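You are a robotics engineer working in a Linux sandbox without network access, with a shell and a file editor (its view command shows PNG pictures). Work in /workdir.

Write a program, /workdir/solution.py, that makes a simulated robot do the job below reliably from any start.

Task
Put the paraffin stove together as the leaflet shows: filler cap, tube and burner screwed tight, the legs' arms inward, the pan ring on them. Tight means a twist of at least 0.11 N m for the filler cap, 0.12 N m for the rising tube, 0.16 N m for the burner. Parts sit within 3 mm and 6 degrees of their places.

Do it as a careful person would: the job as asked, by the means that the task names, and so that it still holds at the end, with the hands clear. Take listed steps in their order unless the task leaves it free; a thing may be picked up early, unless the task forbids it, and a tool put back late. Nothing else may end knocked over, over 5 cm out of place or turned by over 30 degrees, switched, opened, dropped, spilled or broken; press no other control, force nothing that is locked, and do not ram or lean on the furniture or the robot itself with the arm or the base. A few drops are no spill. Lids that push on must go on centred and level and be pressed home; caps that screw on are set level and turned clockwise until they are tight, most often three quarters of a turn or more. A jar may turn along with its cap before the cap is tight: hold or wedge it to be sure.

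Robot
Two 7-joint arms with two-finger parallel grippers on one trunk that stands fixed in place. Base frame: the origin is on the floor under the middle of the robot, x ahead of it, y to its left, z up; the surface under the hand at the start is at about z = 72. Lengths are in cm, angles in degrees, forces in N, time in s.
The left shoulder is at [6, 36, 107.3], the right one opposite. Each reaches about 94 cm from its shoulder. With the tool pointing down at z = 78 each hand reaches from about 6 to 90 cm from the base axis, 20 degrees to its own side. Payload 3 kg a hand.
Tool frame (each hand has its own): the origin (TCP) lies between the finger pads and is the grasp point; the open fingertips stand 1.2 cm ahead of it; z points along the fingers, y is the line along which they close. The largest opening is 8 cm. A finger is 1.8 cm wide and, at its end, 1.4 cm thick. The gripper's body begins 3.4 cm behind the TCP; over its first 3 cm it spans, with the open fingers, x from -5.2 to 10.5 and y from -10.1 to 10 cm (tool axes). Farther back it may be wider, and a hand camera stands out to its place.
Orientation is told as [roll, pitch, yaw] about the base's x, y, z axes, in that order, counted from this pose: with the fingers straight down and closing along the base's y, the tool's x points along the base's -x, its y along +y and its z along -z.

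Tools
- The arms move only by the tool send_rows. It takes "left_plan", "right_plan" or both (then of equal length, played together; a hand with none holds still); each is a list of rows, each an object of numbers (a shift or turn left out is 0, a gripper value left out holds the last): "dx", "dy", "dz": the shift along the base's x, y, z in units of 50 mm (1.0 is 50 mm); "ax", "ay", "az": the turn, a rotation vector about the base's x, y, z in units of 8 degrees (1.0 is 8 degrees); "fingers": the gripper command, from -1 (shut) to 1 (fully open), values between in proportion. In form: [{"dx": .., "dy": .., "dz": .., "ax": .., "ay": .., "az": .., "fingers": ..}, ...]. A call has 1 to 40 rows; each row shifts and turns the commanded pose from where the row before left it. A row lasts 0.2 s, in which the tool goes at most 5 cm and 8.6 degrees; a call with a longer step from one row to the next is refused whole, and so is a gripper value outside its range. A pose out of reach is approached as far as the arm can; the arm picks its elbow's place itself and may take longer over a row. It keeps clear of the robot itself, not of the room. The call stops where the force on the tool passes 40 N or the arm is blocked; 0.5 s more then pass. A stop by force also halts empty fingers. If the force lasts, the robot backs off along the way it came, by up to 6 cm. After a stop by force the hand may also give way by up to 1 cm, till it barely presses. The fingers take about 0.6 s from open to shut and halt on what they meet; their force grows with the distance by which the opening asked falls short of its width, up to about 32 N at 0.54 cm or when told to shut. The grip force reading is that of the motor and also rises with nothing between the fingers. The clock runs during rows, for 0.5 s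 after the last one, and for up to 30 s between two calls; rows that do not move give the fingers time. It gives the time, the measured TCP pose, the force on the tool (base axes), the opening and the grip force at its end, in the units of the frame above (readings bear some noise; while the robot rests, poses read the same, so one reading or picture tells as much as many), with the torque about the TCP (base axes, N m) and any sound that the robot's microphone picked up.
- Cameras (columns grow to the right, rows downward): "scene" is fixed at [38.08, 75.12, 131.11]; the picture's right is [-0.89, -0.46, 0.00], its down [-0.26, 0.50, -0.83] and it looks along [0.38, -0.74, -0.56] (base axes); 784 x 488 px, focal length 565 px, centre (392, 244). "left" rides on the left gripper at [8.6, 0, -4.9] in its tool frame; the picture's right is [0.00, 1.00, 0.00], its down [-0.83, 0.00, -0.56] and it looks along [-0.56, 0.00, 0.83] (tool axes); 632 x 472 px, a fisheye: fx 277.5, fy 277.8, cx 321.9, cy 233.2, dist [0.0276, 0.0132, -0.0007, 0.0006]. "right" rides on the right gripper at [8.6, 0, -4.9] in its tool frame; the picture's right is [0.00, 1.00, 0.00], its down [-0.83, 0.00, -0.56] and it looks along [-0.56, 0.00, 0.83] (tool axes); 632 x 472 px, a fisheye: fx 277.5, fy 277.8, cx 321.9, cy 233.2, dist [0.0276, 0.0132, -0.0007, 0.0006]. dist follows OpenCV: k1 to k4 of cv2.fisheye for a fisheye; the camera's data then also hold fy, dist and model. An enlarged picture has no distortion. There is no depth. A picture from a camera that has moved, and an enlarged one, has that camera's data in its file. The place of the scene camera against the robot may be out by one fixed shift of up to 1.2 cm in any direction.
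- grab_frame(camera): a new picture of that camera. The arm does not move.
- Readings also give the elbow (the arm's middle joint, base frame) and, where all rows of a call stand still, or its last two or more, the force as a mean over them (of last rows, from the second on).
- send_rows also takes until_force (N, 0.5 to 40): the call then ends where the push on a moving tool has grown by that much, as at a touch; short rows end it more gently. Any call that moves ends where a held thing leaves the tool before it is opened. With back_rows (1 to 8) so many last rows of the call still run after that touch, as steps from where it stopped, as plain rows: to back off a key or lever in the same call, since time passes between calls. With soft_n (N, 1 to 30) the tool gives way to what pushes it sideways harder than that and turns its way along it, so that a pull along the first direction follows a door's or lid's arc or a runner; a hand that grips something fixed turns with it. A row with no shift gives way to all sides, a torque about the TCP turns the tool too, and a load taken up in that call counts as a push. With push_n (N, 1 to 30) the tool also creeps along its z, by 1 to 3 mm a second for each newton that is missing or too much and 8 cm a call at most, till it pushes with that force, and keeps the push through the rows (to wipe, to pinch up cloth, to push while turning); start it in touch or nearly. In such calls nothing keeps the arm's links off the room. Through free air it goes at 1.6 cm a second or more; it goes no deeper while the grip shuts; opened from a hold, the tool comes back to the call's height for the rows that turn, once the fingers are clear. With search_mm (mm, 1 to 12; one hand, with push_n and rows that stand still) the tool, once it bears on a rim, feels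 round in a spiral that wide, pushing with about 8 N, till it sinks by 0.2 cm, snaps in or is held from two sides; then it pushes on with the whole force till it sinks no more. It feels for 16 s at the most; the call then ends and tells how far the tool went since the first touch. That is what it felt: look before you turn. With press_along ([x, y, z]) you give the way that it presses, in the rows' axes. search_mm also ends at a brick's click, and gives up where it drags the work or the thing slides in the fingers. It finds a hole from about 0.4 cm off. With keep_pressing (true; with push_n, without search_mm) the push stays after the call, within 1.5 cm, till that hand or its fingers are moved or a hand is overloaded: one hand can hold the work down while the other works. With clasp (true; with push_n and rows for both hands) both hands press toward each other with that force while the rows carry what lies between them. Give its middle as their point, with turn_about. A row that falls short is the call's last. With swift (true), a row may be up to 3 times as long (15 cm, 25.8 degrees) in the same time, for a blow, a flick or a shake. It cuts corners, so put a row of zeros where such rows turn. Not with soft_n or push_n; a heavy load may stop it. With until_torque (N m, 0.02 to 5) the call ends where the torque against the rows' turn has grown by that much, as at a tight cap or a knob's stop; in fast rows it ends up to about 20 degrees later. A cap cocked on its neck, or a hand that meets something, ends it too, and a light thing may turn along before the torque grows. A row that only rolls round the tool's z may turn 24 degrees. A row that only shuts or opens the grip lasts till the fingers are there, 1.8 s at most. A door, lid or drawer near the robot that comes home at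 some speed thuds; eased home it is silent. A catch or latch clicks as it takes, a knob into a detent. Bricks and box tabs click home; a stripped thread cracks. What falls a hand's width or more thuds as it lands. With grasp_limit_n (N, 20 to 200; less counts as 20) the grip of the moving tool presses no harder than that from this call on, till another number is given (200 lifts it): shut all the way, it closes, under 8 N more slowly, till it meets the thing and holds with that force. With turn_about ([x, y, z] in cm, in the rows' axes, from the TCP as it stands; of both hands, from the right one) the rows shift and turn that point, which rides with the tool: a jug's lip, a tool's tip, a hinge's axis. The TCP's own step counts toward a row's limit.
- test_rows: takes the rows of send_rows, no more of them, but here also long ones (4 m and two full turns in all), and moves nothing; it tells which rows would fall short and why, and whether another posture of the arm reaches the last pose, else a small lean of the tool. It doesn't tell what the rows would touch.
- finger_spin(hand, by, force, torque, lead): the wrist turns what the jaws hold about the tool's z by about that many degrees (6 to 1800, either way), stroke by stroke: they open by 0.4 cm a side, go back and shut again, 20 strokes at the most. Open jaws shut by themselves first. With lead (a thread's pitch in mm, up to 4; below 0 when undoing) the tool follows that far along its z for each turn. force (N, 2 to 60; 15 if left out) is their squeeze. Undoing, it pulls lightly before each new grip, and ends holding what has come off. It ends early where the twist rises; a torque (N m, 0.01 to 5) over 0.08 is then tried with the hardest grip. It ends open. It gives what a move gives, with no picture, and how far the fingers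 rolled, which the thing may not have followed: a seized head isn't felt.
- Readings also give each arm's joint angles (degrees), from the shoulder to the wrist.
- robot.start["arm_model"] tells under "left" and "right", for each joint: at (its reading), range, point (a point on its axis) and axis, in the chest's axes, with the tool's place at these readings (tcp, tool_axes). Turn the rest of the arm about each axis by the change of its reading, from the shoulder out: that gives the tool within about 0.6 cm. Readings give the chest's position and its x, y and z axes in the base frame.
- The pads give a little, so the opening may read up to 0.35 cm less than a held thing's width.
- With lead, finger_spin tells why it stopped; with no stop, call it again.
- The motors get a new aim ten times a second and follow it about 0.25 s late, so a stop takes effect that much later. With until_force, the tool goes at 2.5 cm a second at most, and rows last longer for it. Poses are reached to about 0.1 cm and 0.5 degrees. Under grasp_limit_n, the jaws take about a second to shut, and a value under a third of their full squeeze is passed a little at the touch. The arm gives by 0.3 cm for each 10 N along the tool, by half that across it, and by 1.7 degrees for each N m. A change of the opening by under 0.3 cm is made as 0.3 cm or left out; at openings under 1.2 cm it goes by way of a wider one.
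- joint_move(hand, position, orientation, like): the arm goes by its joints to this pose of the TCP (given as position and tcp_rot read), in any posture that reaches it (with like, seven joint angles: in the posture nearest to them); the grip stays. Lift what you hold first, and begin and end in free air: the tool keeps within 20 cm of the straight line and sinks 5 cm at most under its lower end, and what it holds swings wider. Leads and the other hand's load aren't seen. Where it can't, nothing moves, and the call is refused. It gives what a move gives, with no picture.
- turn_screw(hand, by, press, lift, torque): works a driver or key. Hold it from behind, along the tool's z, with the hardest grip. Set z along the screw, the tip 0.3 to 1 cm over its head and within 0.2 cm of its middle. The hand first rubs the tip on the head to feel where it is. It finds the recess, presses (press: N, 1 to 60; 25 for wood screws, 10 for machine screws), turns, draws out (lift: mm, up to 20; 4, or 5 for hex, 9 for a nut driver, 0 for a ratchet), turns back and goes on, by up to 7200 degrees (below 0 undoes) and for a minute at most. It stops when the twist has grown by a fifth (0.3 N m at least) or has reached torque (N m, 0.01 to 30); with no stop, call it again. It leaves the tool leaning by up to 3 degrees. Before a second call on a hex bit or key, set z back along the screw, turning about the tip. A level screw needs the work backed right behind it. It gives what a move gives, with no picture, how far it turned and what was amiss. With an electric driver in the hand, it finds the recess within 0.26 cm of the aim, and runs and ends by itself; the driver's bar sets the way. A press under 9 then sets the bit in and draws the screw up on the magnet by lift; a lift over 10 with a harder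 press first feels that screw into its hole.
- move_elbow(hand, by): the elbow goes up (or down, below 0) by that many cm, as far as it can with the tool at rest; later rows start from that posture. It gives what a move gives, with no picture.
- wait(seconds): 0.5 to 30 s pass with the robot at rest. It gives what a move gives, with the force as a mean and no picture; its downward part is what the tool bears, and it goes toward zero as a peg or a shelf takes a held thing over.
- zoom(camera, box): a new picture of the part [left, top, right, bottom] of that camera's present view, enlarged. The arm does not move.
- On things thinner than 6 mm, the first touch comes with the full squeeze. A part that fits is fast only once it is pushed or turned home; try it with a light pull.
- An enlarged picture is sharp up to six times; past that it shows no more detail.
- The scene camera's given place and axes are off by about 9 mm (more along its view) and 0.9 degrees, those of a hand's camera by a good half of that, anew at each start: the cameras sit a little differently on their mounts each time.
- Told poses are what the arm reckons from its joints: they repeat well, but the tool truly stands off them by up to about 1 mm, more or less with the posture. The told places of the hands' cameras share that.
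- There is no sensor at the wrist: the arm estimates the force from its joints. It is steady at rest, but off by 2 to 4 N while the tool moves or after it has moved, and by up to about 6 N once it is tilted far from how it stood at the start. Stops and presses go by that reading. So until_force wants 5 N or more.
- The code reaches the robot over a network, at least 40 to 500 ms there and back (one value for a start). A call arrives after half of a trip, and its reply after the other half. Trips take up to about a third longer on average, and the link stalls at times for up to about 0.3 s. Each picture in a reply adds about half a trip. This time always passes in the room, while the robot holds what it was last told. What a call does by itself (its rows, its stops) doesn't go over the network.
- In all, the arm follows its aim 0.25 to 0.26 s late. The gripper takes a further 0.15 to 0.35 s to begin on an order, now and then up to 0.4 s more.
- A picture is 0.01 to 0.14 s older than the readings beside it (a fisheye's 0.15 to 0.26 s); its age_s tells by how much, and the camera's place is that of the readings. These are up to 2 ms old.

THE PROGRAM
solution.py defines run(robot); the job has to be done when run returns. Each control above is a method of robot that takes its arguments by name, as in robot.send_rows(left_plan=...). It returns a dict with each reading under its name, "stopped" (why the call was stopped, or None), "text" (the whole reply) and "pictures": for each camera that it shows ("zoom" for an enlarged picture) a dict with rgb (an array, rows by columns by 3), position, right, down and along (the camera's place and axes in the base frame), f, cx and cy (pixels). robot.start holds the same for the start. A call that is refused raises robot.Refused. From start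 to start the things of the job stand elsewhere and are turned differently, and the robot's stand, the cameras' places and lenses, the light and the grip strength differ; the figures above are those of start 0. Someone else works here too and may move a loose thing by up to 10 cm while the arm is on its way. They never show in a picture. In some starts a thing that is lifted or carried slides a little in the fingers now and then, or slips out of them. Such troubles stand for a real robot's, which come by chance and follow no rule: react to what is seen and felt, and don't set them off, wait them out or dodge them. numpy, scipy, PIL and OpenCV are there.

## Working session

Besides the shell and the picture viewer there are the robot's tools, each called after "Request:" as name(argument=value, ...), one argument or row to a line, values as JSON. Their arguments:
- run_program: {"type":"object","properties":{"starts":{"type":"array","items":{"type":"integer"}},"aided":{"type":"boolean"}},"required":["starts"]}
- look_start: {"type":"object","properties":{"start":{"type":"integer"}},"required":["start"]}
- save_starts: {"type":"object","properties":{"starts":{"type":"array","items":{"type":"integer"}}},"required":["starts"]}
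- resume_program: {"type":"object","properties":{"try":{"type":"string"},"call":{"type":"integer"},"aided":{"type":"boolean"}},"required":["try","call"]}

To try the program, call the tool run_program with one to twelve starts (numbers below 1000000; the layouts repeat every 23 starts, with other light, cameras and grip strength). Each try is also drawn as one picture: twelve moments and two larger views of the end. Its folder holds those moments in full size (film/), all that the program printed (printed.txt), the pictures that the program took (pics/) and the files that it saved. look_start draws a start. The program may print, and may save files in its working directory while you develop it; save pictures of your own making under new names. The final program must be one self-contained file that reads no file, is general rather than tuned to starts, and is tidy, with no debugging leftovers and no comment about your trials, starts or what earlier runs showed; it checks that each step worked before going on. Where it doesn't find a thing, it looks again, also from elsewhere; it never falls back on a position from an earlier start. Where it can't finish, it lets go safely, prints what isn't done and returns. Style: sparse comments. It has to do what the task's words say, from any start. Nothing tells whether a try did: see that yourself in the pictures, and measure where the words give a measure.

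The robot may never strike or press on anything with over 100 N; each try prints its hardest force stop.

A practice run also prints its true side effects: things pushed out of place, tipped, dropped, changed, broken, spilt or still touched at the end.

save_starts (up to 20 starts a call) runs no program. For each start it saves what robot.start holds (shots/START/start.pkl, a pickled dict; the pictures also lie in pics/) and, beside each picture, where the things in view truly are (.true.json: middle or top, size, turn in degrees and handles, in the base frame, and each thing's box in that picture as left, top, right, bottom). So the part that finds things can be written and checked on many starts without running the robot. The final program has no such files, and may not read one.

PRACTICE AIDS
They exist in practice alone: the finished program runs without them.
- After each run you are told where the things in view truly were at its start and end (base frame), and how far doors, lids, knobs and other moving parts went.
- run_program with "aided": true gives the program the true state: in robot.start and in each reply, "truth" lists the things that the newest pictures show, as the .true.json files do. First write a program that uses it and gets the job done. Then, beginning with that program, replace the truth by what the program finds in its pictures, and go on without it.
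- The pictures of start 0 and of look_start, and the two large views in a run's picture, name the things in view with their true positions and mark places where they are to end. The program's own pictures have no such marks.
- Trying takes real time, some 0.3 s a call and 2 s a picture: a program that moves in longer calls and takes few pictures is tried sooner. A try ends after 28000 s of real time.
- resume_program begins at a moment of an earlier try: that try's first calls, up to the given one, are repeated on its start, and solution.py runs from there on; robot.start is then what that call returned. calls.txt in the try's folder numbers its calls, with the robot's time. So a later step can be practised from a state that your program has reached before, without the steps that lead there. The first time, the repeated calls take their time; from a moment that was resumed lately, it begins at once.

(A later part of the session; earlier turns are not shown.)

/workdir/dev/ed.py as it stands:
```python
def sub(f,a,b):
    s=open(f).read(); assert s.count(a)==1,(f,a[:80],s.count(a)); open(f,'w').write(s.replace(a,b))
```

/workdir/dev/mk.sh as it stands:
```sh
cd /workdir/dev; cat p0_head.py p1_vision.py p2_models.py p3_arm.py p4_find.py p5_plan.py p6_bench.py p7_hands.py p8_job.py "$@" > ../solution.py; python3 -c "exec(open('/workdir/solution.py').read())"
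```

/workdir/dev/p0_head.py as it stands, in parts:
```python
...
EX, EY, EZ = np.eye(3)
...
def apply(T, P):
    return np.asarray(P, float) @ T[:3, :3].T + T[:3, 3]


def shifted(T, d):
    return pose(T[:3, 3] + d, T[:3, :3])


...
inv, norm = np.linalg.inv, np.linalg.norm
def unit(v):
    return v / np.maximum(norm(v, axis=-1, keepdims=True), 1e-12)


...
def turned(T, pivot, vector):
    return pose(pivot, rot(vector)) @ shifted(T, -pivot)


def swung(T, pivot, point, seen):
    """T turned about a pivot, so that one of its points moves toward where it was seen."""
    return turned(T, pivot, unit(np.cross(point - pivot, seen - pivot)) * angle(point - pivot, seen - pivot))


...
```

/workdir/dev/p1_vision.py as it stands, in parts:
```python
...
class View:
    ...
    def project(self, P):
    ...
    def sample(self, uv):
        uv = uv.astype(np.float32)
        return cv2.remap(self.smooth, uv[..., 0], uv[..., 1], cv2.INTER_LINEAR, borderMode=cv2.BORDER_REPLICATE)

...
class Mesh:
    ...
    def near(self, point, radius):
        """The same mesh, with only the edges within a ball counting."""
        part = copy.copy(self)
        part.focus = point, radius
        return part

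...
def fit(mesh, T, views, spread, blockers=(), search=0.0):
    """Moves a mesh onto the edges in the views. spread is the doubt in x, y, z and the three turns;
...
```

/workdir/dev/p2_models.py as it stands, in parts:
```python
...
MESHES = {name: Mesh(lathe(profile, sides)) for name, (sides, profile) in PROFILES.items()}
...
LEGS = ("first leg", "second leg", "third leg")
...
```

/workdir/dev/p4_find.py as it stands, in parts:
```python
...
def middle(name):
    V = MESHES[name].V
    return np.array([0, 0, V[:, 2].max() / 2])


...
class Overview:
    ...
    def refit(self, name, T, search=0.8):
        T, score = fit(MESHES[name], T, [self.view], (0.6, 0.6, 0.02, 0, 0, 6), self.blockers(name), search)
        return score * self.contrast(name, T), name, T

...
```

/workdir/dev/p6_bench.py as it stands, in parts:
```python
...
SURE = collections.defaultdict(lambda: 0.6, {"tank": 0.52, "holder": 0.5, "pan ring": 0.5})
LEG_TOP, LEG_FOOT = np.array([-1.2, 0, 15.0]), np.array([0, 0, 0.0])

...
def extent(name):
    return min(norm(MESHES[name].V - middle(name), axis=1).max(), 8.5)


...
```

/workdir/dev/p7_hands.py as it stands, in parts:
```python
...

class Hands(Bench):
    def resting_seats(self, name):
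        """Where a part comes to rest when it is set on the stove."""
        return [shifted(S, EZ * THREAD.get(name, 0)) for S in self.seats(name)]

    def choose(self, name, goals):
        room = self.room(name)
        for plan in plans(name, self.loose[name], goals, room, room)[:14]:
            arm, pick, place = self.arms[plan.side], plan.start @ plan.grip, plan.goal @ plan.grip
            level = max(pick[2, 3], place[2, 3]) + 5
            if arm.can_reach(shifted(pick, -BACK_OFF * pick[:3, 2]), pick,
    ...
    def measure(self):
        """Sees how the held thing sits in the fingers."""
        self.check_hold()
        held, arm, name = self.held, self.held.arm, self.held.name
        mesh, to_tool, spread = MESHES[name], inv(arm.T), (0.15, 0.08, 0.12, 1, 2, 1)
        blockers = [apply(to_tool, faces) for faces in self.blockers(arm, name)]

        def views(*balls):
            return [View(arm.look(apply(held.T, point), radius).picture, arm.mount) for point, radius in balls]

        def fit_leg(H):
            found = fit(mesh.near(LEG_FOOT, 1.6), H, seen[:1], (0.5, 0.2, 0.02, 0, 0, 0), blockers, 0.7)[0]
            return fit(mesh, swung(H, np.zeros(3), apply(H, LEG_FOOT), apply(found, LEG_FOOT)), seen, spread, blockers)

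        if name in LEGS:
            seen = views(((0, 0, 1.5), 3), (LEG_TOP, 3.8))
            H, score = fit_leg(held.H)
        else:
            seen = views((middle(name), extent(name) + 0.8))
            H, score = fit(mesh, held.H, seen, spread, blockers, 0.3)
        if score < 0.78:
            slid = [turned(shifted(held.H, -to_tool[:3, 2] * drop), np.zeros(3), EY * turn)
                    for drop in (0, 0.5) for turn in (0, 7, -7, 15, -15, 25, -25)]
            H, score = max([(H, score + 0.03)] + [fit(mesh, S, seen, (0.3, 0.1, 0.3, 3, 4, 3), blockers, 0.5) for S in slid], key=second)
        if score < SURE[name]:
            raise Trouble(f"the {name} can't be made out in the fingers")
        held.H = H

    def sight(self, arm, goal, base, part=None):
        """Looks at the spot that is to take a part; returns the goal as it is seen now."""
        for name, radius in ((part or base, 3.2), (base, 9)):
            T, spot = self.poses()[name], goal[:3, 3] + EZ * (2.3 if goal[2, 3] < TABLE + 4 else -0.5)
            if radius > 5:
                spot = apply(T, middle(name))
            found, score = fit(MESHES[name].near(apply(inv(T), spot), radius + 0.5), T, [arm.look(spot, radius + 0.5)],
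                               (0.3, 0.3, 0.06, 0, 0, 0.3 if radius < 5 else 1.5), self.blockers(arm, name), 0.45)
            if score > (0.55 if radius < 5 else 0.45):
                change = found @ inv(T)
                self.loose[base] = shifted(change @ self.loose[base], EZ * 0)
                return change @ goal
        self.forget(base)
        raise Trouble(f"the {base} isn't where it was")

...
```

```bash
cd /workdir/dev; cat p8*.py dbg.py e10.py; cat /tmp/new.py /tmp/a.py; cat rp.py mock.py t5.py
```

```text
# ---------------------------------------------------------------- the job

PITCH = {"filler cap": 0.15, "rising tube": 0.125, "burner": 0.125}
PRESS = {"filler cap": 12, "rising tube": 10, "burner": 14}
GRIP_HEIGHT = {"filler cap": 1.45, "rising tube": 2.55, "burner": 3.0}
STROKE = 240
FOOTPRINT = ([((0, 0, 0), 6.2)] + [(S[:3, 3], 1.0) for S in SOCKETS]
             + [(apply(flat(0, 0, 0, 30), (r, 0, 0)), 1.1) for r in (7, 8.6)])


class Job(Hands):
    def __init__(self, robot):
        super().__init__(robot)
        self.tight, self.work_place = set(), None

    def undone(self):
        return [name for name in ORDER if name not in (self.tight if name in SCREWED else self.mounted)]

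    # the tank's place

    def work_places(self):
        """Poses for the tank with their costs and the small things in the way, the best first."""
        tank, todo = self.loose["tank"], self.undone()
        x, y, turn = (a.ravel() for a in np.meshgrid(np.arange(58, 84.0), np.arange(-16, 34.0), (0, -20, 20, -45, 45)))
        moves = np.vstack([np.zeros(3), np.column_stack([x - tank[0, 3], y - tank[1, 3], turn])])

        def at(point, share=1.0):
            a = np.radians(heading(tank[:3, 0]) + share * moves[:, 2])
            offset = np.column_stack([np.cos(a), np.sin(a)]) * point[0] + np.column_stack([-np.sin(a), np.cos(a)]) * point[1]
            return tank[:2, 3] + share * moves[:, :2] + offset

        cost = norm(moves[:, :2], axis=1) / 15 + abs(moves[:, 2]) / 90 + moves.any(1)
        nearest_leg = min((self.loose[leg][:3, 3] for leg in LEGS if leg in self.loose), key=norm, default=None)
        sockets = iter(inv(tank) @ S for S in self.seats(LEGS[0]))
        tall = [apply(self.loose[leg], MESHES[leg].cloud) for leg in LEGS if leg in self.loose]
        tall = cKDTree(np.concatenate(tall + [np.zeros((1, 3))])[:, :2])
        for name in todo:
            seat = at(next(sockets)[:3, 3] if name in LEGS else SEATS[name])
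            source = nearest_leg if name in LEGS else self.poses()[name][:3, 3]
            if name in SCREWED:
                cost += np.minimum(*(np.where(strain(side, seat) < 4.5, strain(side, seat) ** 2 / 12, 50)
                                     + strain(side, source) ** 2 / 100 for side in SHOULDERS))
                cost += 50 * (tall.query(seat)[0] < SPIN_RADIUS)
            else:
                cost += np.minimum(*(strain(side, seat) ** 2 / 70 + strain(side, source) ** 2 / 50 for side in SHOULDERS))
        cost += 50 * (self.margin()[cells(at((0, 0)))] < 9.5) * moves.any(1)
        blocked = {}
        for name, T in self.loose.items():
            if name != "tank":
                cloud = apply(T, MESHES[name].cloud)
                tree = cKDTree(cloud[cloud[:, 2] < TABLE + 9][::2, :2])
                gaps = [np.min([tree.query(at(c, share), distance_upper_bound=10)[0] - r for c, r in FOOTPRINT], 0)
                        for share in np.linspace(0, 1, 9)]
                blocked[name] = moves.any(1) & ((np.min(gaps, 0) < min(0.7, gaps[0][0] - 0.1)) | (gaps[-1] < 1.5))
                cost += blocked[name] * (50 if name in LEGS or name == "holder" else 0.4 if T[2, 2] < 0.5 else 1.6)
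        for _ in range(10):
            k = cost.argmin()
            if cost[k] < 50:
                yield nudged(tank, np.r_[moves[k, :2], 0, 0, 0, moves[k, 2]]), [name for name in blocked if blocked[name][k]]
            cost[norm((moves - moves[k]) * (1, 1, 0.1), axis=1) < 2.5] = np.inf

    def place_tank(self):
        """Takes one step toward having the tank where the hands can work on it."""
        tank = self.loose["tank"]
        for goal, in_the_way in self.work_places():
            if norm(goal - tank) < 0.01:
                self.work_place = goal[:3, 3]
                return
            slide = [nudged(tank, share * np.r_[goal[:3, 3] - tank[:3, 3], rotvec(goal[:3, :3] @ tank[:3, :3].T)])
                     for share in np.linspace(0, 1, 7)]
            room = self.room("tank", *in_the_way)
            for plan in plans("tank", tank, [goal], room, room, TILTS[:11])[:6]:
                arm, boxes = self.arms[plan.side], hand_boxes(plan.width + 0.6)
                if (all(room.cost(plan.side, T @ plan.grip, boxes) < np.inf for T in slide)
                        and arm.can_reach(*(T @ plan.grip for T in slide[::3]))):
                    if not in_the_way:
                        return self.drag_tank(plan)
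                    if self.shift(in_the_way[0], np.concatenate([apply(T, MESHES["tank"].cloud[::5]) for T in slide])):
                        return
                    break
        self.work_place = tank[:3, 3]

    def drag_tank(self, plan):
        if self.take("tank", plan):
            arm = self.held.arm
            try:
                arm.go(shifted(plan.goal, EZ * 0.05) @ inv(self.held.H), step=0.8, turn=3, until_force=18)
            finally:
                self.loose["tank"] = flat(*self.held.T[:2, 3], TABLE, heading(self.held.T[:3, 0]))
                self.release(arm)
            self.scan(plan.goal[:2, 3], arm=arm)
            if "tank" in self.loose and norm((self.loose["tank"] - plan.goal)[:3, 3]) < 1:
                self.work_place = plan.goal[:3, 3]

    # screwing

    def spinner(self, name):
        """An arm that can turn a part through a whole stroke at its seat."""
        room, boxes = self.room(name), hand_boxes(BITES[name][1] + 0.8)
        point = self.seats(name)[0][:3, 3] + EZ * (GRIP_HEIGHT[name] + 0.1)
        for side in sorted(self.arms, key=lambda side: wrist(side, point, -EZ)[0]):
            stroke = [with_roll(side, point, -EZ, ROLL_RANGE[side][1] - 20 - a) for a in range(0, STROKE + 31, 10)]
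            if all(room.cost(side, T, boxes) < np.inf for T in stroke):
                return self.arms[side]
        return None

    def gauge(self, arm, name):
        """Sees how a part stands on its stud; returns how far it has yet to go down, or None if that can't be seen."""
        tank = self.loose["tank"]
        found, score = fit(MESHES["tank"], tank, [arm.look(self.seats(name)[0][:3, 3] - EZ, 5.5)],
                           (0.3, 0.3, 0.06, 0, 0, 0.7), self.blockers(arm, "tank"), 0.45)
        if score < 0.45:
            self.withdraw(arm)
            self.forget("tank")
            raise Trouble("the tank isn't where it was")
        self.loose["tank"] = found
        T, seat = self.poses()[name], self.seats(name)[0]
        view, blockers = arm.look(apply(T, middle(name)), extent(name) + 0.8), self.blockers(arm, name)
        T, score = max((fit(MESHES[name], shifted(T, EZ * up) @ flat(0, 0, 0, turn), [view], (0.02, 0.02, 0.2, 0, 0, 8), blockers)
                        for up in (-0.2, -0.08, 0.05) for turn in (0, 15)), key=second)
        if score < 0.5:
            return None
        self.mounted[name] = flat(*SEATS[name][:2], T[2, 3] - found[2, 3], heading((inv(found) @ T)[:3, 0]))
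        return T[2, 3] - seat[2, 3]

    def twist(self, arm, name, turn):
        """Turns the gripped part clockwise under a push; returns how far the tank went along."""
        rows = int(np.ceil(abs(turn) / (5 if abs(turn) <= 30 else 15)))
        poses = [nudged(arm.aim, np.r_[0, 0, 0, 0, 0, -turn * k / rows]) for k in range(rows + 1)]
        stopped = arm.follow(poses[:1] + poses, push_n=PRESS[name])
        arm.aim = pose((*poses[-1][:2, 3], arm.T[2, 3]), poses[-1][:3, :3]) if not stopped else arm.T
        tank, part, view = self.loose["tank"], self.poses()[name], arm.frame()
        blockers = [arm.blockers(), MESHES[name].faces_at(part)]
        found = max((fit(MESHES["tank"], turned(tank, part[:3, 3], -EZ * a), [view], (0.15, 0.15, 0.06, 0, 0, 3), blockers)
                     for a in np.linspace(0, turn, int(abs(turn) / 6) + 1)), key=second)[0]
        along = wrap(heading(tank[:3, 0]) - heading(found[:3, 0]))
        if abs(along) > 1:
            self.loose["tank"] = found
        self.mounted[name] = self.mounted[name] @ flat(0, 0, 0, along - turn)
        return along

    def screw(self, arm, name):
        """Turns a part down its thread till the tank, pressed onto the table, turns along with it."""
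        opening, resistance = BITES[name][1] + 0.8, 0.0

        def grip_pose(above=0.0):
            T = self.poses()[name]
            G = with_roll(arm.side, T[:3, 3] + EZ * (GRIP_HEIGHT[name] + above), -EZ, ROLL_RANGE[arm.side][1] - 35)
            return nudged(G, np.r_[0, 0, 0, 0, 0, wrap(heading(T[:3, 0]) - heading(G[:3, 0]), 30)])

        self.travel(arm, grip_pose(4), opening)
        self.gauge(arm, name)
        for _ in range(10):
            arm.go(grip_pose(), step=0.5, turn=20)
            free = ((self.gauge(arm, name) or 0) - 0.06) / PITCH[name] * 360
            arm.go(grip_pose())
            arm.settle(grip_pose())
            arm.grip(0, grasp_limit_n=200)
            left = STROKE if abs(arm.opening - BITES[name][1]) < 0.4 else 0
            while left and resistance < 12:
                turn = min(left, 120 if free > 120 else 24)
                along = self.twist(arm, name, turn)
                left, free, resistance = left - turn, free - turn, max(along, resistance + along - 1.5, 0)
            arm.go(shifted(arm.aim, EZ * 0.03 * max(arm.reading("force")[2] - 2, 0)))
            arm.grip(opening)
            if resistance >= 12:
                break
        gap = self.gauge(arm, name)
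        self.withdraw(arm)
        if resistance < 12 or (gap or 0) > 0.2:
            raise Trouble(f"the {name} didn't come tight")
        self.tight.add(name)

    # the whole

    def step(self):
        """Does the next thing that the assembly needs."""
        if self.held:
            return self.deliver()
        if self.missing():
            return self.survey()
        name = self.undone()[0]
        if name in LEGS:
            name = min((leg for leg in LEGS if leg in self.loose), key=lambda leg: self.loose[leg][0, 3])
        if self.work_place is None or norm(self.work_place - self.loose["tank"][:3, 3]) > 3:
            return self.place_tank()
        arm = self.spinner(name) if name in SCREWED else None
        if arm and name in self.mounted:
            return self.screw(arm, name)
        if arm or name not in SCREWED:
            plan = self.choose(name, self.resting_seats(name))
            if plan:
                return self.take(name, plan, "tank")
            if self.shift(name):
                return None
        self.work_place = None
        raise Trouble(f"there is no way to fit the {name} from here")


import pickle
from PIL import Image
np.set_printoptions(precision=3,suppress=True,linewidth=170)
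def save(name,view,arm=None,items=(),blockers=(),mesh=None):
    d=dict(view.picture); d['T']=view.T
    if arm is not None: d['tool']=arm.T; d['opening']=arm.opening
    d['items']=[(n,T) for n,T in items]; d['blockers']=[np.float32(x) for x in blockers]
    pickle.dump(d,open(name+'.pkl','wb'))
    im=view.rgb.copy()
    for n,T in items:
        p=Probe(mesh or MESHES[n],T,view,3,blockers)
        if len(p.P):
            st,pl=p.peaks(); q=(st*np.exp(-.5*(pl/1.5)**2)).max(1)
            for uv,s in zip(p.uv,q): cv2.circle(im,tuple(np.rint(uv*16).astype(int)),14,(0,255,0) if s>.4 else (255,0,0),-1,cv2.LINE_AA,4)
    Image.fromarray(im).save(name+'.png')
def show(a,tag=''):
    L=a.readings; h=a.side
    print(tag,'t',L['time_s'],'p',L[h+'_position'],'rot',L[h+'_tcp_rot'],'F',L[h+'_force'],'T',L[h+'_ft_torque'],'open',L[h+'_opening'],'gf',L[h+'_grasp_force'],'q7',L[h+'_joint angles'][6])
def extra(reply):
    return [l for l in reply['text'].split('\n') if not l.startswith(('left_','right_','chest','time_s'))]
def truth(readings,name): return [t for t in readings['truth'] if t['name']==name]
def tank_truth(t):
    T=flat(t['centre'][0],t['centre'][1],72,t['yaw']); return T@pose((-.64,-.85,0))
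def down(p,yaw=0): return pose(p,rot(EZ*yaw)@DOWN)
import time
NM={'inner cap':'inner burner cap','outer cap':'outer burner cap','tank':'stove tank','holder':'leg holder',**dict.fromkeys(LEGS,'stove leg')}
RD={}
def true_of(name,T):
    off={'tank':(.64,.85,4),**dict.fromkeys(LEGS,(-1.45,0,8))}.get(name,middle(name))
    p=apply(T,off); c=[t for t in RD['r'].get('truth',[]) if t['name']==NM.get(name,name)]
    if not c: return None
    t=min(c,key=lambda t:norm(t['centre']-p)); return t,p-t['centre']
def err(name,T):
    r=true_of(name,T)
    if r is None: return ''
    t,e=r; s='e(%d,%d,%d)'%tuple(np.rint(e*10))
    if name in LEGS or name=='tank': s+='y%.0f'%wrap(heading(T[:3,0])-t['yaw'])
    return s
def report(b):
    print('; '.join(f"{n.split()[0]} {err(n,T)}" for n,T in b.poses().items()))
_fit=fit; FITS=[]
def fit(mesh,T,views,spread,blockers=(),search=0.0):
    r=_fit(mesh,T,views,spread,blockers,search); FITS.append((mesh,views,blockers,r)); del FITS[:-40]; return r
def snap(tag,k=-1):
    mesh,views,bl,(T,s)=FITS[k]; n=[n for n,m in MESHES.items() if m.V is mesh.V][0]
    for i,v in enumerate(views): save(f"{tag}{'_%d'%i if i else ''}",v,None,[(n,T)],bl,mesh)
def setup(b):
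    RD['r']=b.arms['left'].readings
    class D(dict):
        def __setitem__(s,n,T):
            ks=[k for k,f in enumerate(FITS) if f[3][0] is T]
            if ks and RD.get('verbose',1):
                print(f"  {n} {FITS[ks[-1]][3][1]:.2f} {err(n,T)}",end=''); RD['n']=RD.get('n',0)+1; snap(f"s{RD['n']:03d}_{n.split()[0]}",ks[-1])
            dict.__setitem__(s,n,T)
    b.loose=D(b.loose)

import glob,os
def rel(name):
    t={t['name']:t for t in RD['r'].get('truth',[])}
    if 'stove tank' not in t or NM.get(name,name) not in t: return ''
    a,b=t['stove tank'],t[NM.get(name,name)]
    return f"[y{a['yaw']:.0f} foot{b['foot_top_z'][0]} t{b['tilt']} r{wrap(b['yaw']-a['yaw']):.0f}]"
def checkpoint(b):
    d={k:(dict(v) if isinstance(v,dict) else v) for k,v in b.__dict__.items() if not callable(v) and k not in('arms','held')}
    d['held']=b.held and dict(b.held.__dict__,arm=b.held.arm.side)
    d['arms']={s:(a.mount,a.aim) for s,a in b.arms.items()}
    d['where']=RD['r']['left_position']+RD['r']['right_position']
    pickle.dump(d,open(f"ck_{RD['r']['time_s']:.1f}.pkl",'wb'))
def restore(b,start):
    c=[(abs(float(f.split('ck_')[1][:-4])-start['time_s']),-os.path.getmtime(f),f) for f in glob.glob('/workdir/runs/*/ck_*.pkl')]
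    for _,_,f in sorted(c)[:30]:
        d=pickle.load(open(f,'rb'))
        if norm(np.array(d['where'])-np.array(list(start['left_position'])+list(start['right_position'])))<.3: break
    else: raise SystemExit('no checkpoint')
    for s,(m,aim) in d.pop('arms').items(): b.arms[s].mount,b.arms[s].aim=m,aim
    h=d.pop('held'); d.pop('where')
    for k,v in d.items():
        if k=='loose': dict.update(b.loose,v)
        else: setattr(b,k,v)
    if h: b.held=Held.__new__(Held); b.held.__dict__.update(h,arm=b.arms[h['arm']])
def trace(b):
    def hook(n,after):
        f=getattr(b,n)
        def g(*a,**k):
            RD['f0']=len(FITS) and FITS[-1]; RD['H']=b.held and b.held.H.copy()
            r=f(*a,**k); after(r,*a,**k); return r
        setattr(b,n,g)
    def num(): RD['n']=RD.get('n',0)+1; return f"s{RD['n']:03d}"
    def P(s): print(s,end='')
    def took(r,name,p,*a):
        a=b.arms[p.side]; P(f"\n[{RD['r']['time_s']:.0f}] {name[:6]} {p.side[0]} c{p.cost:.0f} {angle((p.start@p.grip)[:3,2],-EZ):.0f}/{angle((p.goal@p.grip)[:3,2],-EZ):.0f}>{p.goal[0,3]:.0f},{p.goal[1,3]:.0f},{p.goal[2,3]:.0f}"+(f" L{FITS[-1][3][1]:.2f}" if r else ' False'))
    hook('take',took)
    def measured(r):
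        h=b.held; k=[i for i,f in enumerate(FITS) if f[3][0] is h.H][-1]; d=inv(RD['H'])@h.H; p=apply(inv(RD['H']),(0,0,0))
        P(f" H{FITS[k][3][1]:.2f}{err(h.name,h.T)} d{norm(apply(h.H,p)):.1f}/{norm(rotvec(d)):.0f}"); snap(num()+'_held',k)
    hook('measure',measured)
    hook('lower',lambda r,*a,**k: P(f" gap{r:.2f}"))
    hook('sight',lambda r,*a: (P(f" S{FITS[-1][3][1]:.2f}{'w' if FITS[-1][0].focus[1]>5 else ''}"),snap(num()+'_sight')))
    def confirmed(r,arm,name,goal,base):
        T,q=FITS[-1][3]; o=inv(goal)@T; P(f" C{q:.2f} {norm(o[:2,3]):.2f},{o[2,3]:.2f},{angle(o[:3,2],EZ):.0f}{'' if name in b.mounted else ' LOOSE'}"); snap(num()+'_put')
    hook('confirm',confirmed)
    hook('gauge',lambda r,arm,name: P(f" g{r*100:.0f}" if r is not None else ' g?'))
    hook('twist',lambda r,arm,name,turn: abs(r)>1.5 and P(f" a{r:.0f}/{turn}T{arm.reading('ft_torque')[2]:.2f}"))
    hook('screw',lambda r,arm,name: P(f" T0 {arm.reading('ft_torque')[2]:.2f}{rel(name)}"))
    f0=b.forget
    def forget(n): P(f" -{n[:6]}"); f0(n)
    b.forget=forget
_follow=Arm.follow
def follow(self,poses,opening=None,**o):
    s=_follow(self,poses,opening,**o)
    x=[l for l in extra(self.readings) if any(w in l for w in ('sound','hear','click','crack','thud'))]
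    if x: print(' SOUND',x,end='')
    if s and o.get('until_force',99)>=10: print(f" STOP[{self.readings['time_s']:.0f}] {s[15:75]} left{np.round(poses[-1][:3,3]-self.T[:3,3],1)}",end='')
    return s
Arm.follow=follow
def run(robot):
    b=Job(robot); setup(b); trace(b); RD['verbose']=0
    if robot.start['time_s']>0: restore(b,robot.start)
    else:
        for a in b.arms.values(): a.calibrate()
    bad=0
    for i in range(80):
        if not b.undone(): break
        checkpoint(b)
        try:
            try: b.step()
            finally: b.check_hold()
        except Trouble as t:
            print(f"\nTROUBLE[{RD['r']['time_s']:.0f}]",str(t)[:100],end=''); snap(f'trouble{bad}'); bad+=1
            if bad>RD.get('patience',3): break
    for a in b.arms.values():
        if not b.held: b.park(a)
    print('\nundone',b.undone()); report(b)
def fit_held_leg(H, views, blockers):
    """Fits a leg in the fingers. Its foot is taken to be the first clear edge on the way down its middle."""
    mesh, view = MESHES[LEGS[0]], views[0]
    H = fit(mesh.near(LEG_TOP, 13), H, views, (0.03, 0.08, 0.03, 1.5, 0.1, 1), blockers, 0.0)[0]
    H = fit(mesh.near(LEG_TOP, 3), H, views[1:], (0.3, 0.02, 0.3, 0, 1, 0), blockers, 0.4)[0]
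    x, y, _ = apply(inv(H), view.eye)
    face = np.array([0.5 * np.sign(x), 0, 0] if abs(x) > abs(y) else [0, 0.2 * np.sign(y), 0])
    line = apply(H, face + np.outer(np.arange(4, -4, -0.02), EZ))
    colour = view.sample(view.project(line[:, None] + np.outer((-0.07, 0, 0.07), EY))).mean(1)
    slope = norm(colour[2:] - colour[:-2], axis=1) / norm(view.project(line[2:]) - view.project(line[:-2]), axis=1)
    ends = np.flatnonzero((slope > 3.5) & (slope == ndimage.maximum_filter1d(slope, 9)))
    if len(ends):
        foot, ray = apply(H, face), unit(line[ends[0] + 1] - view.eye)
        seen = view.eye + np.outer(np.arange(5, 35, 0.01), ray)
        H = swung(H, np.zeros(3), foot, seen[abs(norm(seen, axis=1) - norm(foot)).argmin()])
    DBG.append(slope[:ends[0]+12] if len(ends) else slope)
    return fit(mesh, H, views, (0.03, 0.05, 0.03, 1, 0.1, 1), blockers)
exec(open('/workdir/dev/rp.py').read()); DBG=[]; exec(open('/tmp/new.py').read())
ims=[]
for f in ['019_start7/s018','019_start7/s021','019_start7/s023','019_start7/s026','019_start7/s029']:
    vs=[lv(f'../runs/{f}_held'),lv(f'../runs/{f}_held_1')]; H0=vs[0].items[0][1]; bl=vs[0].picture['blockers']; out=[]
    for dx,dz,a in [(0,0,0),(0,0,2),(0,0,-2),(.2,.2,0),(-.2,.25,4),(0,-.25,-4)]:
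        H,q=fit_held_leg(turned(shifted(H0,(dx,0,dz)),np.zeros(3),EY*a),vs,bl)
        out.append(f"{q:.2f} {np.round(H[:3,3],2)}")
        if not(dx or dz or a): ims+=[overlay(v,[(MESHES[LEGS[0]],H)],bl) for v in vs]; print(f,np.round(DBG[-1][:-20].max(),1),np.round(DBG[-1][-12],1),H0[:3,3])
    print('   ',' '.join(out))
sheetimg(ims,5,400)
exec(open('/workdir/dev/mock.py').read())
import pickle
_d=open('/workdir/dev/devtools.py').read(); exec(_d[_d.index('def overlay'):])
def lv(f):
    d=pickle.load(open(f if f.endswith('.pkl') else f+'.pkl','rb')); v=View(d,d['T']); v.items=d['items']; return v
def ck(f):
    d=pickle.load(open(f,'rb')); j=Job.__new__(Job); j.arms={k:A(k) for k in SHOULDERS}
    for s,(m,aim) in d.pop('arms').items(): j.arms[s].mount,j.arms[s].aim=m,aim
    h=d.pop('held'); j.__dict__.update(d); j.held=None
    if h: j.held=Held.__new__(Held); j.held.__dict__.update(h,arm=j.arms[h['arm']])
    return j
import json,glob,time,sys
for f in sorted(glob.glob('/workdir/dev/p[0-9]_*.py')): exec(open(f).read())
np.set_printoptions(precision=2,suppress=True,linewidth=170)
NM={'inner burner cap':'inner cap','outer burner cap':'outer cap','stove tank':'tank','leg holder':'holder'}
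class A:
    def __init__(s,side): s.side=side
    def can_reach(s,*a): return True
def mock(s):
    th={}
    for f in glob.glob(f'/workdir/shots/{s}/pics/*.true.json'):
        for t in json.load(open(f))['things']: th[(t['name'],tuple(t['centre']))]=t
    j=Job.__new__(Job); j.loose={}; j.mounted={}; j.held=None; j.arms={k:A(k) for k in SHOULDERS}; legs=iter(LEGS); j.tight=set()
    for t in th.values():
        n=NM.get(t['name'],t['name']); T=flat(*t['centre'][:2],72,t['yaw'])
        if n=='stove leg': n=next(legs); T=T@pose((1.45,0,.8))
        if n=='tank': T=T@pose((-.64,-.85,0))
        if n=='rising tube': T=resting(n,rot(EZ*t['yaw'])@LYING,*t['centre'][:2])
        if n in THINGS: j.loose[n]=T
    if 'holder' not in j.loose: j.loose['holder']=flat(72.4,-18.6,72,-98)
    x0=min(T[0,3] for T in j.loose.values()); x0=min(x0-3.5,58)
    j.bare=(GRID[...,0]>x0)&(GRID[...,1]<52); j.leaflet=(1,flat(x0+40,5,72)); j.tank_ready=False
    return j
exec(open('mock.py').read())
for s in range(12):
    j=mock(s); t0=time.time(); g,way=next(j.work_places()); t1=time.time()
    print(s,j.loose['tank'][:2,3],'->',g[:2,3],round(wrap(heading(g[:3,0])-heading(j.loose['tank'][:3,0]))),way,f'{t1-t0:.1f}s',end=' ')
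    j.loose['tank']=g
    for n in way: del j.loose[n]
    for n in ORDER:
        if n not in j.loose and n not in LEGS: j.mounted[n]=pose(SEATS[n]); continue
        if n in LEGS: n=min((l for l in LEGS if l in j.loose),key=lambda l:j.loose[l][0,3]) 
        t0=time.time(); p=j.choose(n,j.seats(n))
        print(n[:3]+(f":{p.side[0]}{angle((p.start@p.grip)[:3,2],-EZ):.0f}/{p.cost:.0f}" if p else ':NONE'),end=' ')
        j.mounted[n]=inv(g)@(p.goal if p else j.seats(n)[0]); del j.loose[n]
    print(f'{time.time()-t0:.1f}s')
```

```bash
cd /workdir/dev; cat > /tmp/new.py <<'EOF'
def fit_held_leg(H, views, blockers):
    """Fits a leg in the fingers. Its foot is taken to be the first clear edge on the way down its middle."""
    mesh, view = MESHES[LEGS[0]], views[0]
    H = fit(mesh.near(LEG_TOP, 13), H, views, (0.03, 0.08, 0.03, 1.5, 0.1, 1), blockers)[0]
    H = max((fit(mesh.near(LEG_TOP, 3), shifted(H, H[:3, :3] @ d), views[1:], (0.3, 0.02, 0.3, 0, 1, 0), blockers, search)
             for d, search in (((0, 0, 0), 0), ((0, 0, 0), 0.4), ((0, 0, 0.35), 0), ((0, 0, -0.35), 0))), key=second)[0]
    x, y, _ = apply(inv(H), view.eye)
    face = np.array([0.5 * np.sign(x), 0, 0] if abs(x) > abs(y) else [0, 0.2 * np.sign(y), 0])
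    line = apply(H, face + np.outer(np.arange(4, -4, -0.02), EZ))
    colour = view.sample(view.project(line[:, None] + np.outer((-0.07, 0, 0.07), EY))).mean(1)
    slope = norm(colour[2:] - colour[:-2], axis=1) / norm(view.project(line[2:]) - view.project(line[:-2]), axis=1)
    ends = np.flatnonzero((slope > max(3.5, 0.3 * slope.max())) & (slope == ndimage.maximum_filter1d(slope, 9)))
    if len(ends):
        foot, ray = apply(H, face), unit(line[ends[0] + 1] - view.eye)
        seen = view.eye + np.outer(np.arange(5, 35, 0.01), ray)
        H = swung(H, np.zeros(3), foot, seen[abs(norm(seen, axis=1) - norm(foot)).argmin()])
    DBG.append(slope[:ends[0]+12] if len(ends) else slope); DBG2.append(slope)
    return fit(mesh, H, views, (0.03, 0.05, 0.03, 1, 0.1, 1), blockers)
EOF
sed -i 's/DBG=\[\];/DBG=[]; DBG2=[];/' /tmp/a.py; cat >> /tmp/a.py <<'EOF'
for s in DBG2[::6]:
    k=np.flatnonzero((s>2.5)&(s==ndimage.maximum_filter1d(s,9))); print([(round(4-i*.02,2),round(float(s[i]),1)) for i in k])
EOF
time python3 /tmp/a.py
```

```text
019_start7/s018 12.1 35.5 [ 2.26  0.   14.37]
    0.96 [ 2.21  0.   14.48] 0.92 [ 2.22  0.   14.46] 0.97 [ 2.22  0.   14.49] 0.96 [ 2.21  0.   14.49] 0.88 [ 2.19  0.   14.61] 0.96 [ 2.22  0.   14.5 ]
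019_start7/s021 3.2 20.1 [ 6.81  0.01 12.94]
    0.95 [ 6.24  0.   13.2 ] 0.95 [ 6.24  0.   13.2 ] 0.95 [ 6.24  0.   13.2 ] 0.95 [ 6.24  0.   13.2 ] 0.95 [ 6.24  0.   13.2 ] 0.95 [ 6.24  0.   13.2 ]
019_start7/s023 4.2 23.1 [ 6.56  0.01 13.07]
    0.95 [ 6.28  0.   13.2 ] 0.95 [ 6.27  0.   13.2 ] 0.95 [ 6.28  0.   13.2 ] 0.95 [ 6.28  0.   13.2 ] 0.94 [ 6.27  0.   13.21] 0.95 [ 6.28  0.   13.19]
019_start7/s026 15.7 16.6 [8.21 0.   8.84]
    0.64 [ 9.03 -0.04  7.93] 0.58 [ 9.37 -0.06  7.64] 0.62 [9.04 0.08 8.05] 0.64 [ 9.03 -0.04  7.94] 0.64 [ 9.03 -0.04  7.93] 0.53 [9.   0.12 7.2 ]
019_start7/s029 3.0 21.5 [ 0.65 -0.01 14.58]
    0.91 [ 0.03 -0.02 14.57] 0.90 [ 0.02 -0.02 14.53] 0.93 [ 0.01 -0.02 14.63] 0.91 [ 0.03 -0.02 14.56] 0.91 [-0.04 -0.02 14.62] 0.93 [ 0.01 -0.02 14.64]
[(np.float64(2.56), 2.5), (np.float64(0.64), 15.8), (np.float64(0.48), 35.5), (np.float64(-1.9), 6.0), (np.float64(-2.06), 49.1), (np.float64(-2.44), 66.5), (np.float64(-2.72), 11.0)]
[(np.float64(2.04), 3.2), (np.float64(1.08), 20.1), (np.float64(-0.68), 12.7), (np.float64(-3.72), 4.5)]
[(np.float64(3.0), 2.9), (np.float64(1.62), 4.2), (np.float64(0.62), 23.1), (np.float64(0.3), 36.8), (np.float64(0.1), 17.6), (np.float64(-0.46), 49.6), (np.float64(-2.46), 35.5), (np.float64(-2.74), 6.6)]
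[(np.float64(0.2), 10.8), (np.float64(-0.32), 15.7), (np.float64(-1.36), 16.6), (np.float64(-1.58), 7.4), (np.float64(-1.8), 3.7), (np.float64(-2.02), 53.3), (np.float64(-3.06), 9.9)]
[(np.float64(3.58), 2.8), (np.float64(2.94), 3.0), (np.float64(1.1), 21.5), (np.float64(-0.5), 6.2), (np.float64(-0.72), 33.9), (np.float64(-1.06), 48.0), (np.float64(-1.44), 19.9), (np.float64(-3.46), 2.8)]
real	0m5.112s
user	0m9.862s
sys	0m0.104s
```

View /tmp/m.png

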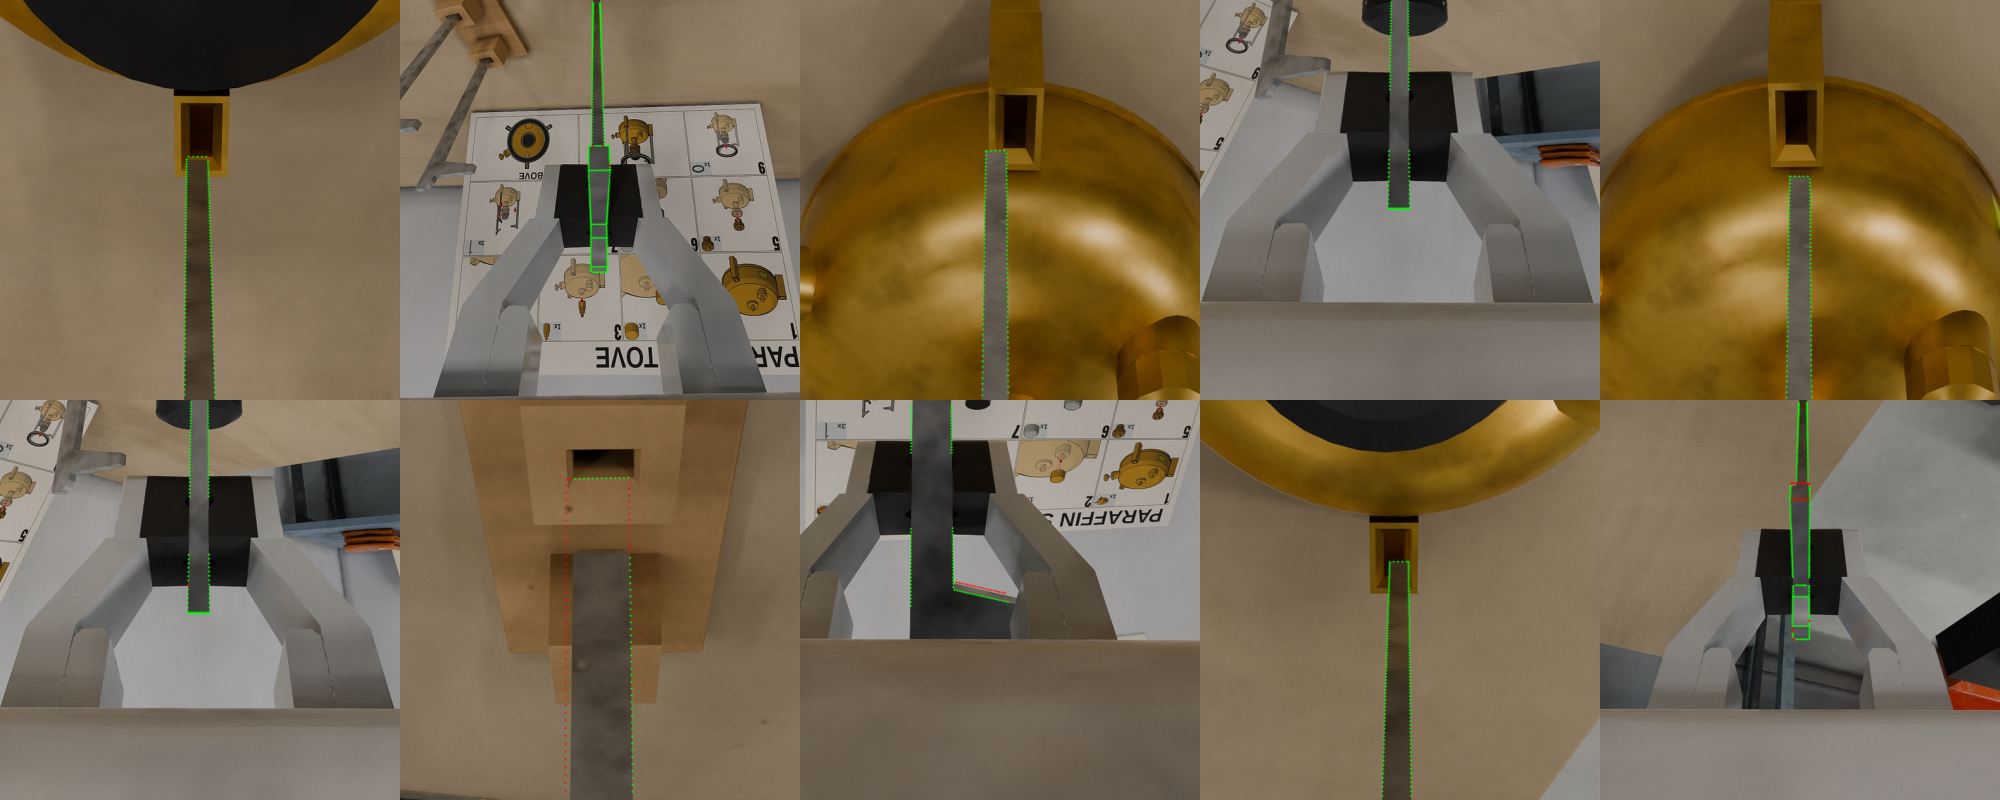

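```bash
cd /workdir/dev; python3 - <<'EOF'
s=open('/tmp/new.py').read()
s=s.replace("""    slope = norm(colour[2:] - colour[:-2], axis=1) / norm(view.project(line[2:]) - view.project(line[:-2]), axis=1)
    ends = np.flatnonzero((slope > max(3.5, 0.3 * slope.max())) & (slope == ndimage.maximum_filter1d(slope, 9)))
""","""    colour = np.log(colour + 8)
    colour = ndimage.gaussian_filter1d(colour - 0.7 * colour.mean(1, keepdims=True), 1, axis=0)
    slope = norm(colour[4:] - colour[:-4], axis=1)
    ends = np.flatnonzero((slope > 0.1) & (slope == ndimage.maximum_filter1d(slope, 9)))
""").replace("ends[0] + 1]","ends[0] + 2]")
open('/tmp/new.py','w').write(s)
s=open('/tmp/a.py').read().replace("(s>2.5)","(s>0.04)").replace("round(4-i*.02,2),round(float(s[i]),1)","float(round(4-i*.02,2)),round(float(s[i]),2)")
open('/tmp/a.py','w').write(s)
EOF
python3 /tmp/a.py
```

```text
019_start7/s018 0.0 0.9 [ 2.26  0.   14.37]
    0.93 [ 2.16  0.   14.48] 0.92 [ 2.16  0.   14.47] 0.96 [ 2.15  0.   14.5 ] 0.95 [ 2.15  0.   14.49] 0.88 [ 2.14  0.   14.59] 0.96 [ 2.16  0.   14.51]
019_start7/s021 0.0 1.2 [ 6.81  0.01 12.94]
    0.95 [ 6.24  0.   13.2 ] 0.95 [ 6.24  0.   13.2 ] 0.95 [ 6.24  0.   13.2 ] 0.95 [ 6.24  0.   13.2 ] 0.95 [ 6.24  0.   13.2 ] 0.95 [ 6.24  0.   13.2 ]
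019_start7/s023 0.1 1.2 [ 6.56  0.01 13.07]
    0.95 [ 6.28  0.   13.2 ] 0.95 [ 6.28  0.   13.2 ] 0.95 [ 6.28  0.   13.2 ] 0.95 [ 6.28  0.   13.2 ] 0.94 [ 6.28  0.   13.21] 0.95 [ 6.28  0.   13.19]
019_start7/s026 0.1 0.2 [8.21 0.   8.84]
    0.92 [8.06 0.   8.98] 0.92 [8.06 0.   8.99] 0.88 [8.   0.   9.03] 0.92 [8.07 0.   8.98] 0.92 [8.07 0.   8.98] 0.82 [8.02 0.01 8.3 ]
019_start7/s029 0.0 0.6 [ 0.65 -0.01 14.58]
    0.91 [ 0.03 -0.02 14.57] 0.90 [ 0.03 -0.02 14.53] 0.93 [ 0.01 -0.02 14.63] 0.91 [ 0.03 -0.02 14.56] 0.92 [-0.03 -0.02 14.62] 0.93 [ 0.01 -0.02 14.64]
[(2.56, 0.04), (0.64, 0.86), (0.5, 0.44), (0.26, 0.13), (-0.98, 0.05), (-1.14, 0.04), (-1.88, 0.24), (-2.04, 0.48), (-2.44, 0.94), (-2.68, 0.39)]
[(2.04, 0.04), (1.08, 1.23), (0.78, 0.07), (-0.66, 0.13), (-0.9, 0.17), (-1.18, 0.06), (-1.46, 0.09), (-1.68, 0.08), (-2.0, 0.05), (-3.02, 0.05), (-3.48, 0.07), (-3.7, 0.1)]
[(1.62, 0.05), (0.62, 1.21), (0.32, 0.46), (0.12, 0.78), (-0.1, 0.06), (-0.24, 0.06), (-0.44, 0.64), (-0.96, 0.08), (-1.1, 0.06), (-1.28, 0.13), (-1.6, 0.05), (-1.88, 0.07), (-2.38, 0.72), (-2.72, 0.35), (-3.02, 0.05), (-3.3, 0.05), (-3.7, 0.04)]
[(3.42, 0.04), (2.1, 0.05), (0.24, 0.19), (-0.3, 0.18), (-1.34, 0.23), (-1.58, 0.21), (-1.86, 0.28), (-2.0, 1.08), (-3.04, 0.13)]
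[(2.86, 0.05), (1.12, 0.6), (0.72, 0.05), (0.52, 0.06), (0.36, 0.08), (-0.14, 0.04), (-0.48, 0.09), (-0.68, 0.38), (-1.08, 0.73), (-1.4, 0.62), (-1.56, 0.33), (-1.86, 0.07), (-2.18, 0.07), (-2.88, 0.04), (-3.22, 0.06), (-3.44, 0.05)]
```

```bash
cd /workdir/dev; python3 - <<'EOF'
exec(open('ed.py').read())
new=open('/tmp/new.py').read()
new=new.replace("    DBG.append(slope[:ends[0]+12] if len(ends) else slope); DBG2.append(slope)\n","").replace("slope > 0.1)","slope > 0.11)")
sub('p7_hands.py',"class Hands(Bench):",new+"\n\nclass Hands(Bench):")
sub('p7_hands.py','''        def fit_leg(H):
            found = fit(mesh.near(LEG_FOOT, 1.6), H, seen[:1], (0.5, 0.2, 0.02, 0, 0, 0), blockers, 0.7)[0]
            return fit(mesh, swung(H, np.zeros(3), apply(H, LEG_FOOT), apply(found, LEG_FOOT)), seen, spread, blockers)

        if name in LEGS:
            seen = views(((0, 0, 1.5), 3), (LEG_TOP, 3.8))
            H, score = fit_leg(held.H)
        else:
            seen = views((middle(name), extent(name) + 0.8))
            H, score = fit(mesh, held.H, seen, spread, blockers, 0.3)
        if score < 0.78:
            slid = [turned(shifted(held.H, -to_tool[:3, 2] * drop), np.zeros(3), EY * turn)
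                    for drop in (0, 0.5) for turn in (0, 7, -7, 15, -15, 25, -25)]
            H, score = max([(H, score + 0.03)] + [fit(mesh, S, seen, (0.3, 0.1, 0.3, 3, 4, 3), blockers, 0.5) for S in slid], key=second)
''','''        def refit(H, spread, search):
            return fit_held_leg(H, seen, blockers) if name in LEGS else fit(mesh, H, seen, spread, blockers, search)

        seen = views(((0, 0, 1.5), 3.5), (LEG_TOP, 3.8)) if name in LEGS else views((middle(name), extent(name) + 0.8))
        H, score = refit(held.H, (0.15, 0.08, 0.12, 1, 2, 1), 0.3)
        if score < (0.88 if name in LEGS else 0.78):
            slid = [turned(shifted(held.H, -to_tool[:3, 2] * drop), np.zeros(3), EY * turn)
                    for drop in (0, 0.5) for turn in (0, 7, -7, 15, -15, 25, -25)]
            H, score = max([(H, score + 0.02)] + [refit(S, (0.3, 0.1, 0.3, 3, 4, 3), 0.5) for S in slid], key=second)
''')
sub('p7_hands.py',"mesh, to_tool, spread = MESHES[name], inv(arm.T), (0.15, 0.08, 0.12, 1, 2, 1)","mesh, to_tool = MESHES[name], inv(arm.T)")
sub('p7_hands.py',"shifted(change @ self.loose[base], EZ * 0)","change @ self.loose[base]")
sub('p6_bench.py',"LEG_TOP, LEG_FOOT = np.array([-1.2, 0, 15.0]), np.array([0, 0, 0.0])","LEG_TOP = np.array([-1.2, 0, 15.0])")
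EOF
sh mk.sh dbg.py e10.py; cat ../runs/019_start7/printed.txt | tail -30; ls ../runs/019_start7/ck*; tail -3 ../runs/019_start7/calls.txt
```

```text
[270] rising l c4 38/52>65,5,80 L0.76 SOUND ['heard: thud'] STOP[277] 10 (left hand): the held thing left the tool; the commanded  left[ -6.7 -11.8  -0. ]
TROUBLE[277] the rising tube slipped out of the fingers
[307] rising l c7 48/48>79,31,73 L0.78 H0.80e(0,0,1) d0.1/0 gap0.02
[354] rising l c4 40/52>65,5,80 L0.85 S0.84 H0.83e(0,0,0) d0.0/0 gap0.00 C0.86 0.07,0.05,0 g47 g47 g42 g34 g24 g16 g9 g1 a11/24T0.29 a11/24T0.32 g-1 T0 0.14[y-71 foot79.0 t0 r122]
[578] spirit l c0 0/0>65,5,82 L0.88 S0.75 H0.84e(0,0,0) d0.1/0 gap-0.02 C0.87 0.08,-0.02,0
[621] burner l c0 0/0>65,5,83 L0.84 SOUND ['heard: thud'] STOP[626] 4 (left hand): the held thing left the tool; the commanded p left[  1.2 -23.4  -0. ]
TROUBLE[626] the burner slipped out of the fingers
[649] burner l c0 0/0>65,5,83 L0.82 S0.71 H0.86e(0,0,0) d0.0/0 gap-0.04 C0.80 0.04,-0.02,0 g47 g47 g42 g31 g23 g15 g2 g-2 a6/24T0.70 a15/24T0.42 g-1 T0 0.26[y-93 foot82.7 t0 r-26]
[870] inner  l c2 0/0>66,5,86 L0.85 S0.74 H0.91e(0,0,0) d0.0/0 gap-0.00 C0.89 0.05,-0.00,0
[912] outer  l c2 10/10>66,5,86 L0.91 S0.68 H0.69e(-1,-1,-1) d0.0/0 gap0.02 C0.84 0.11,-0.04,0
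[955] third  l c1 10/10>73,5,74 L0.85 S0.70 H0.85e(1,-1,1)y-1 d0.1/1 gap0.14 C0.67 0.19,-0.05,3
[1012] second r c2 26/26>62,-1,74 L0.91 S0.81 H0.86e(-1,-2,0)y0 d0.1/2 gap2.99
TROUBLE[1030] the second leg didn't go home S0.83 H0.96e(-1,-1,0)y1 d0.1/2 gap0.05 C0.95 0.09,0.04,0
[1071] first  r c4 44/42>77,-8,73 L0.96 S0.78 H0.90e(0,0,1)y-0 d0.0/1 gap-0.04 C0.97 0.06,-0.05,1 LOOSE
[1116] first  r c2 1/0>62,12,74 L0.94 S0.75 H0.84e(2,-3,1)y-0 d0.1/2 gap3.06
TROUBLE[1142] the first leg didn't go home
undone ['first leg', 'pan ring']
tank e(2,-1,0)y0; holder e(-1,0,1); pan e(1,1,0); filler e(1,-1,0); rising e(1,-1,-1); spirit e(0,-1,0); burner e(1,-1,0); inner e(1,0,0); outer e(0,0,0); third e(0,0,-1)y-0; second e(1,-1,0)y0
../runs/019_start7/ck_1012.0.pkl
../runs/019_start7/ck_1030.3.pkl
../runs/019_start7/ck_1049.6.pkl
../runs/019_start7/ck_1071.4.pkl
../runs/019_start7/ck_1093.3.pkl
../runs/019_start7/ck_1115.6.pkl
../runs/019_start7/ck_245.0.pkl
../runs/019_start7/ck_270.5.pkl
../runs/019_start7/ck_276.8.pkl
../runs/019_start7/ck_282.1.pkl
../runs/019_start7/ck_307.1.pkl
../runs/019_start7/ck_329.9.pkl
../runs/019_start7/ck_354.4.pkl
../runs/019_start7/ck_373.9.pkl
../runs/019_start7/ck_556.9.pkl
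../runs/019_start7/ck_578.1.pkl
../runs/019_start7/ck_598.9.pkl
../runs/019_start7/ck_620.9.pkl
../runs/019_start7/ck_626.2.pkl
../runs/019_start7/ck_630.4.pkl
../runs/019_start7/ck_649.2.pkl
../runs/019_start7/ck_665.2.pkl
../runs/019_start7/ck_851.8.pkl
../runs/019_start7/ck_870.2.pkl
../runs/019_start7/ck_889.6.pkl
../runs/019_start7/ck_911.8.pkl
../runs/019_start7/ck_933.2.pkl
../runs/019_start7/ck_954.8.pkl
../runs/019_start7/ck_980.8.pkl
745 1138.0 s send_rows
746 1140.1 s send_rows
747 1141.6 s send_rows
```

```bash
cd /workdir/dev; grep " 933.2 " ../runs/019_start7/calls.txt; head -3 ../runs/019_start7/calls.txt
```

```text
604 933.2 s send_rows
1 0.2 s grab_frame
2 0.7 s grab_frame
3 1.2 s grab_frame
```

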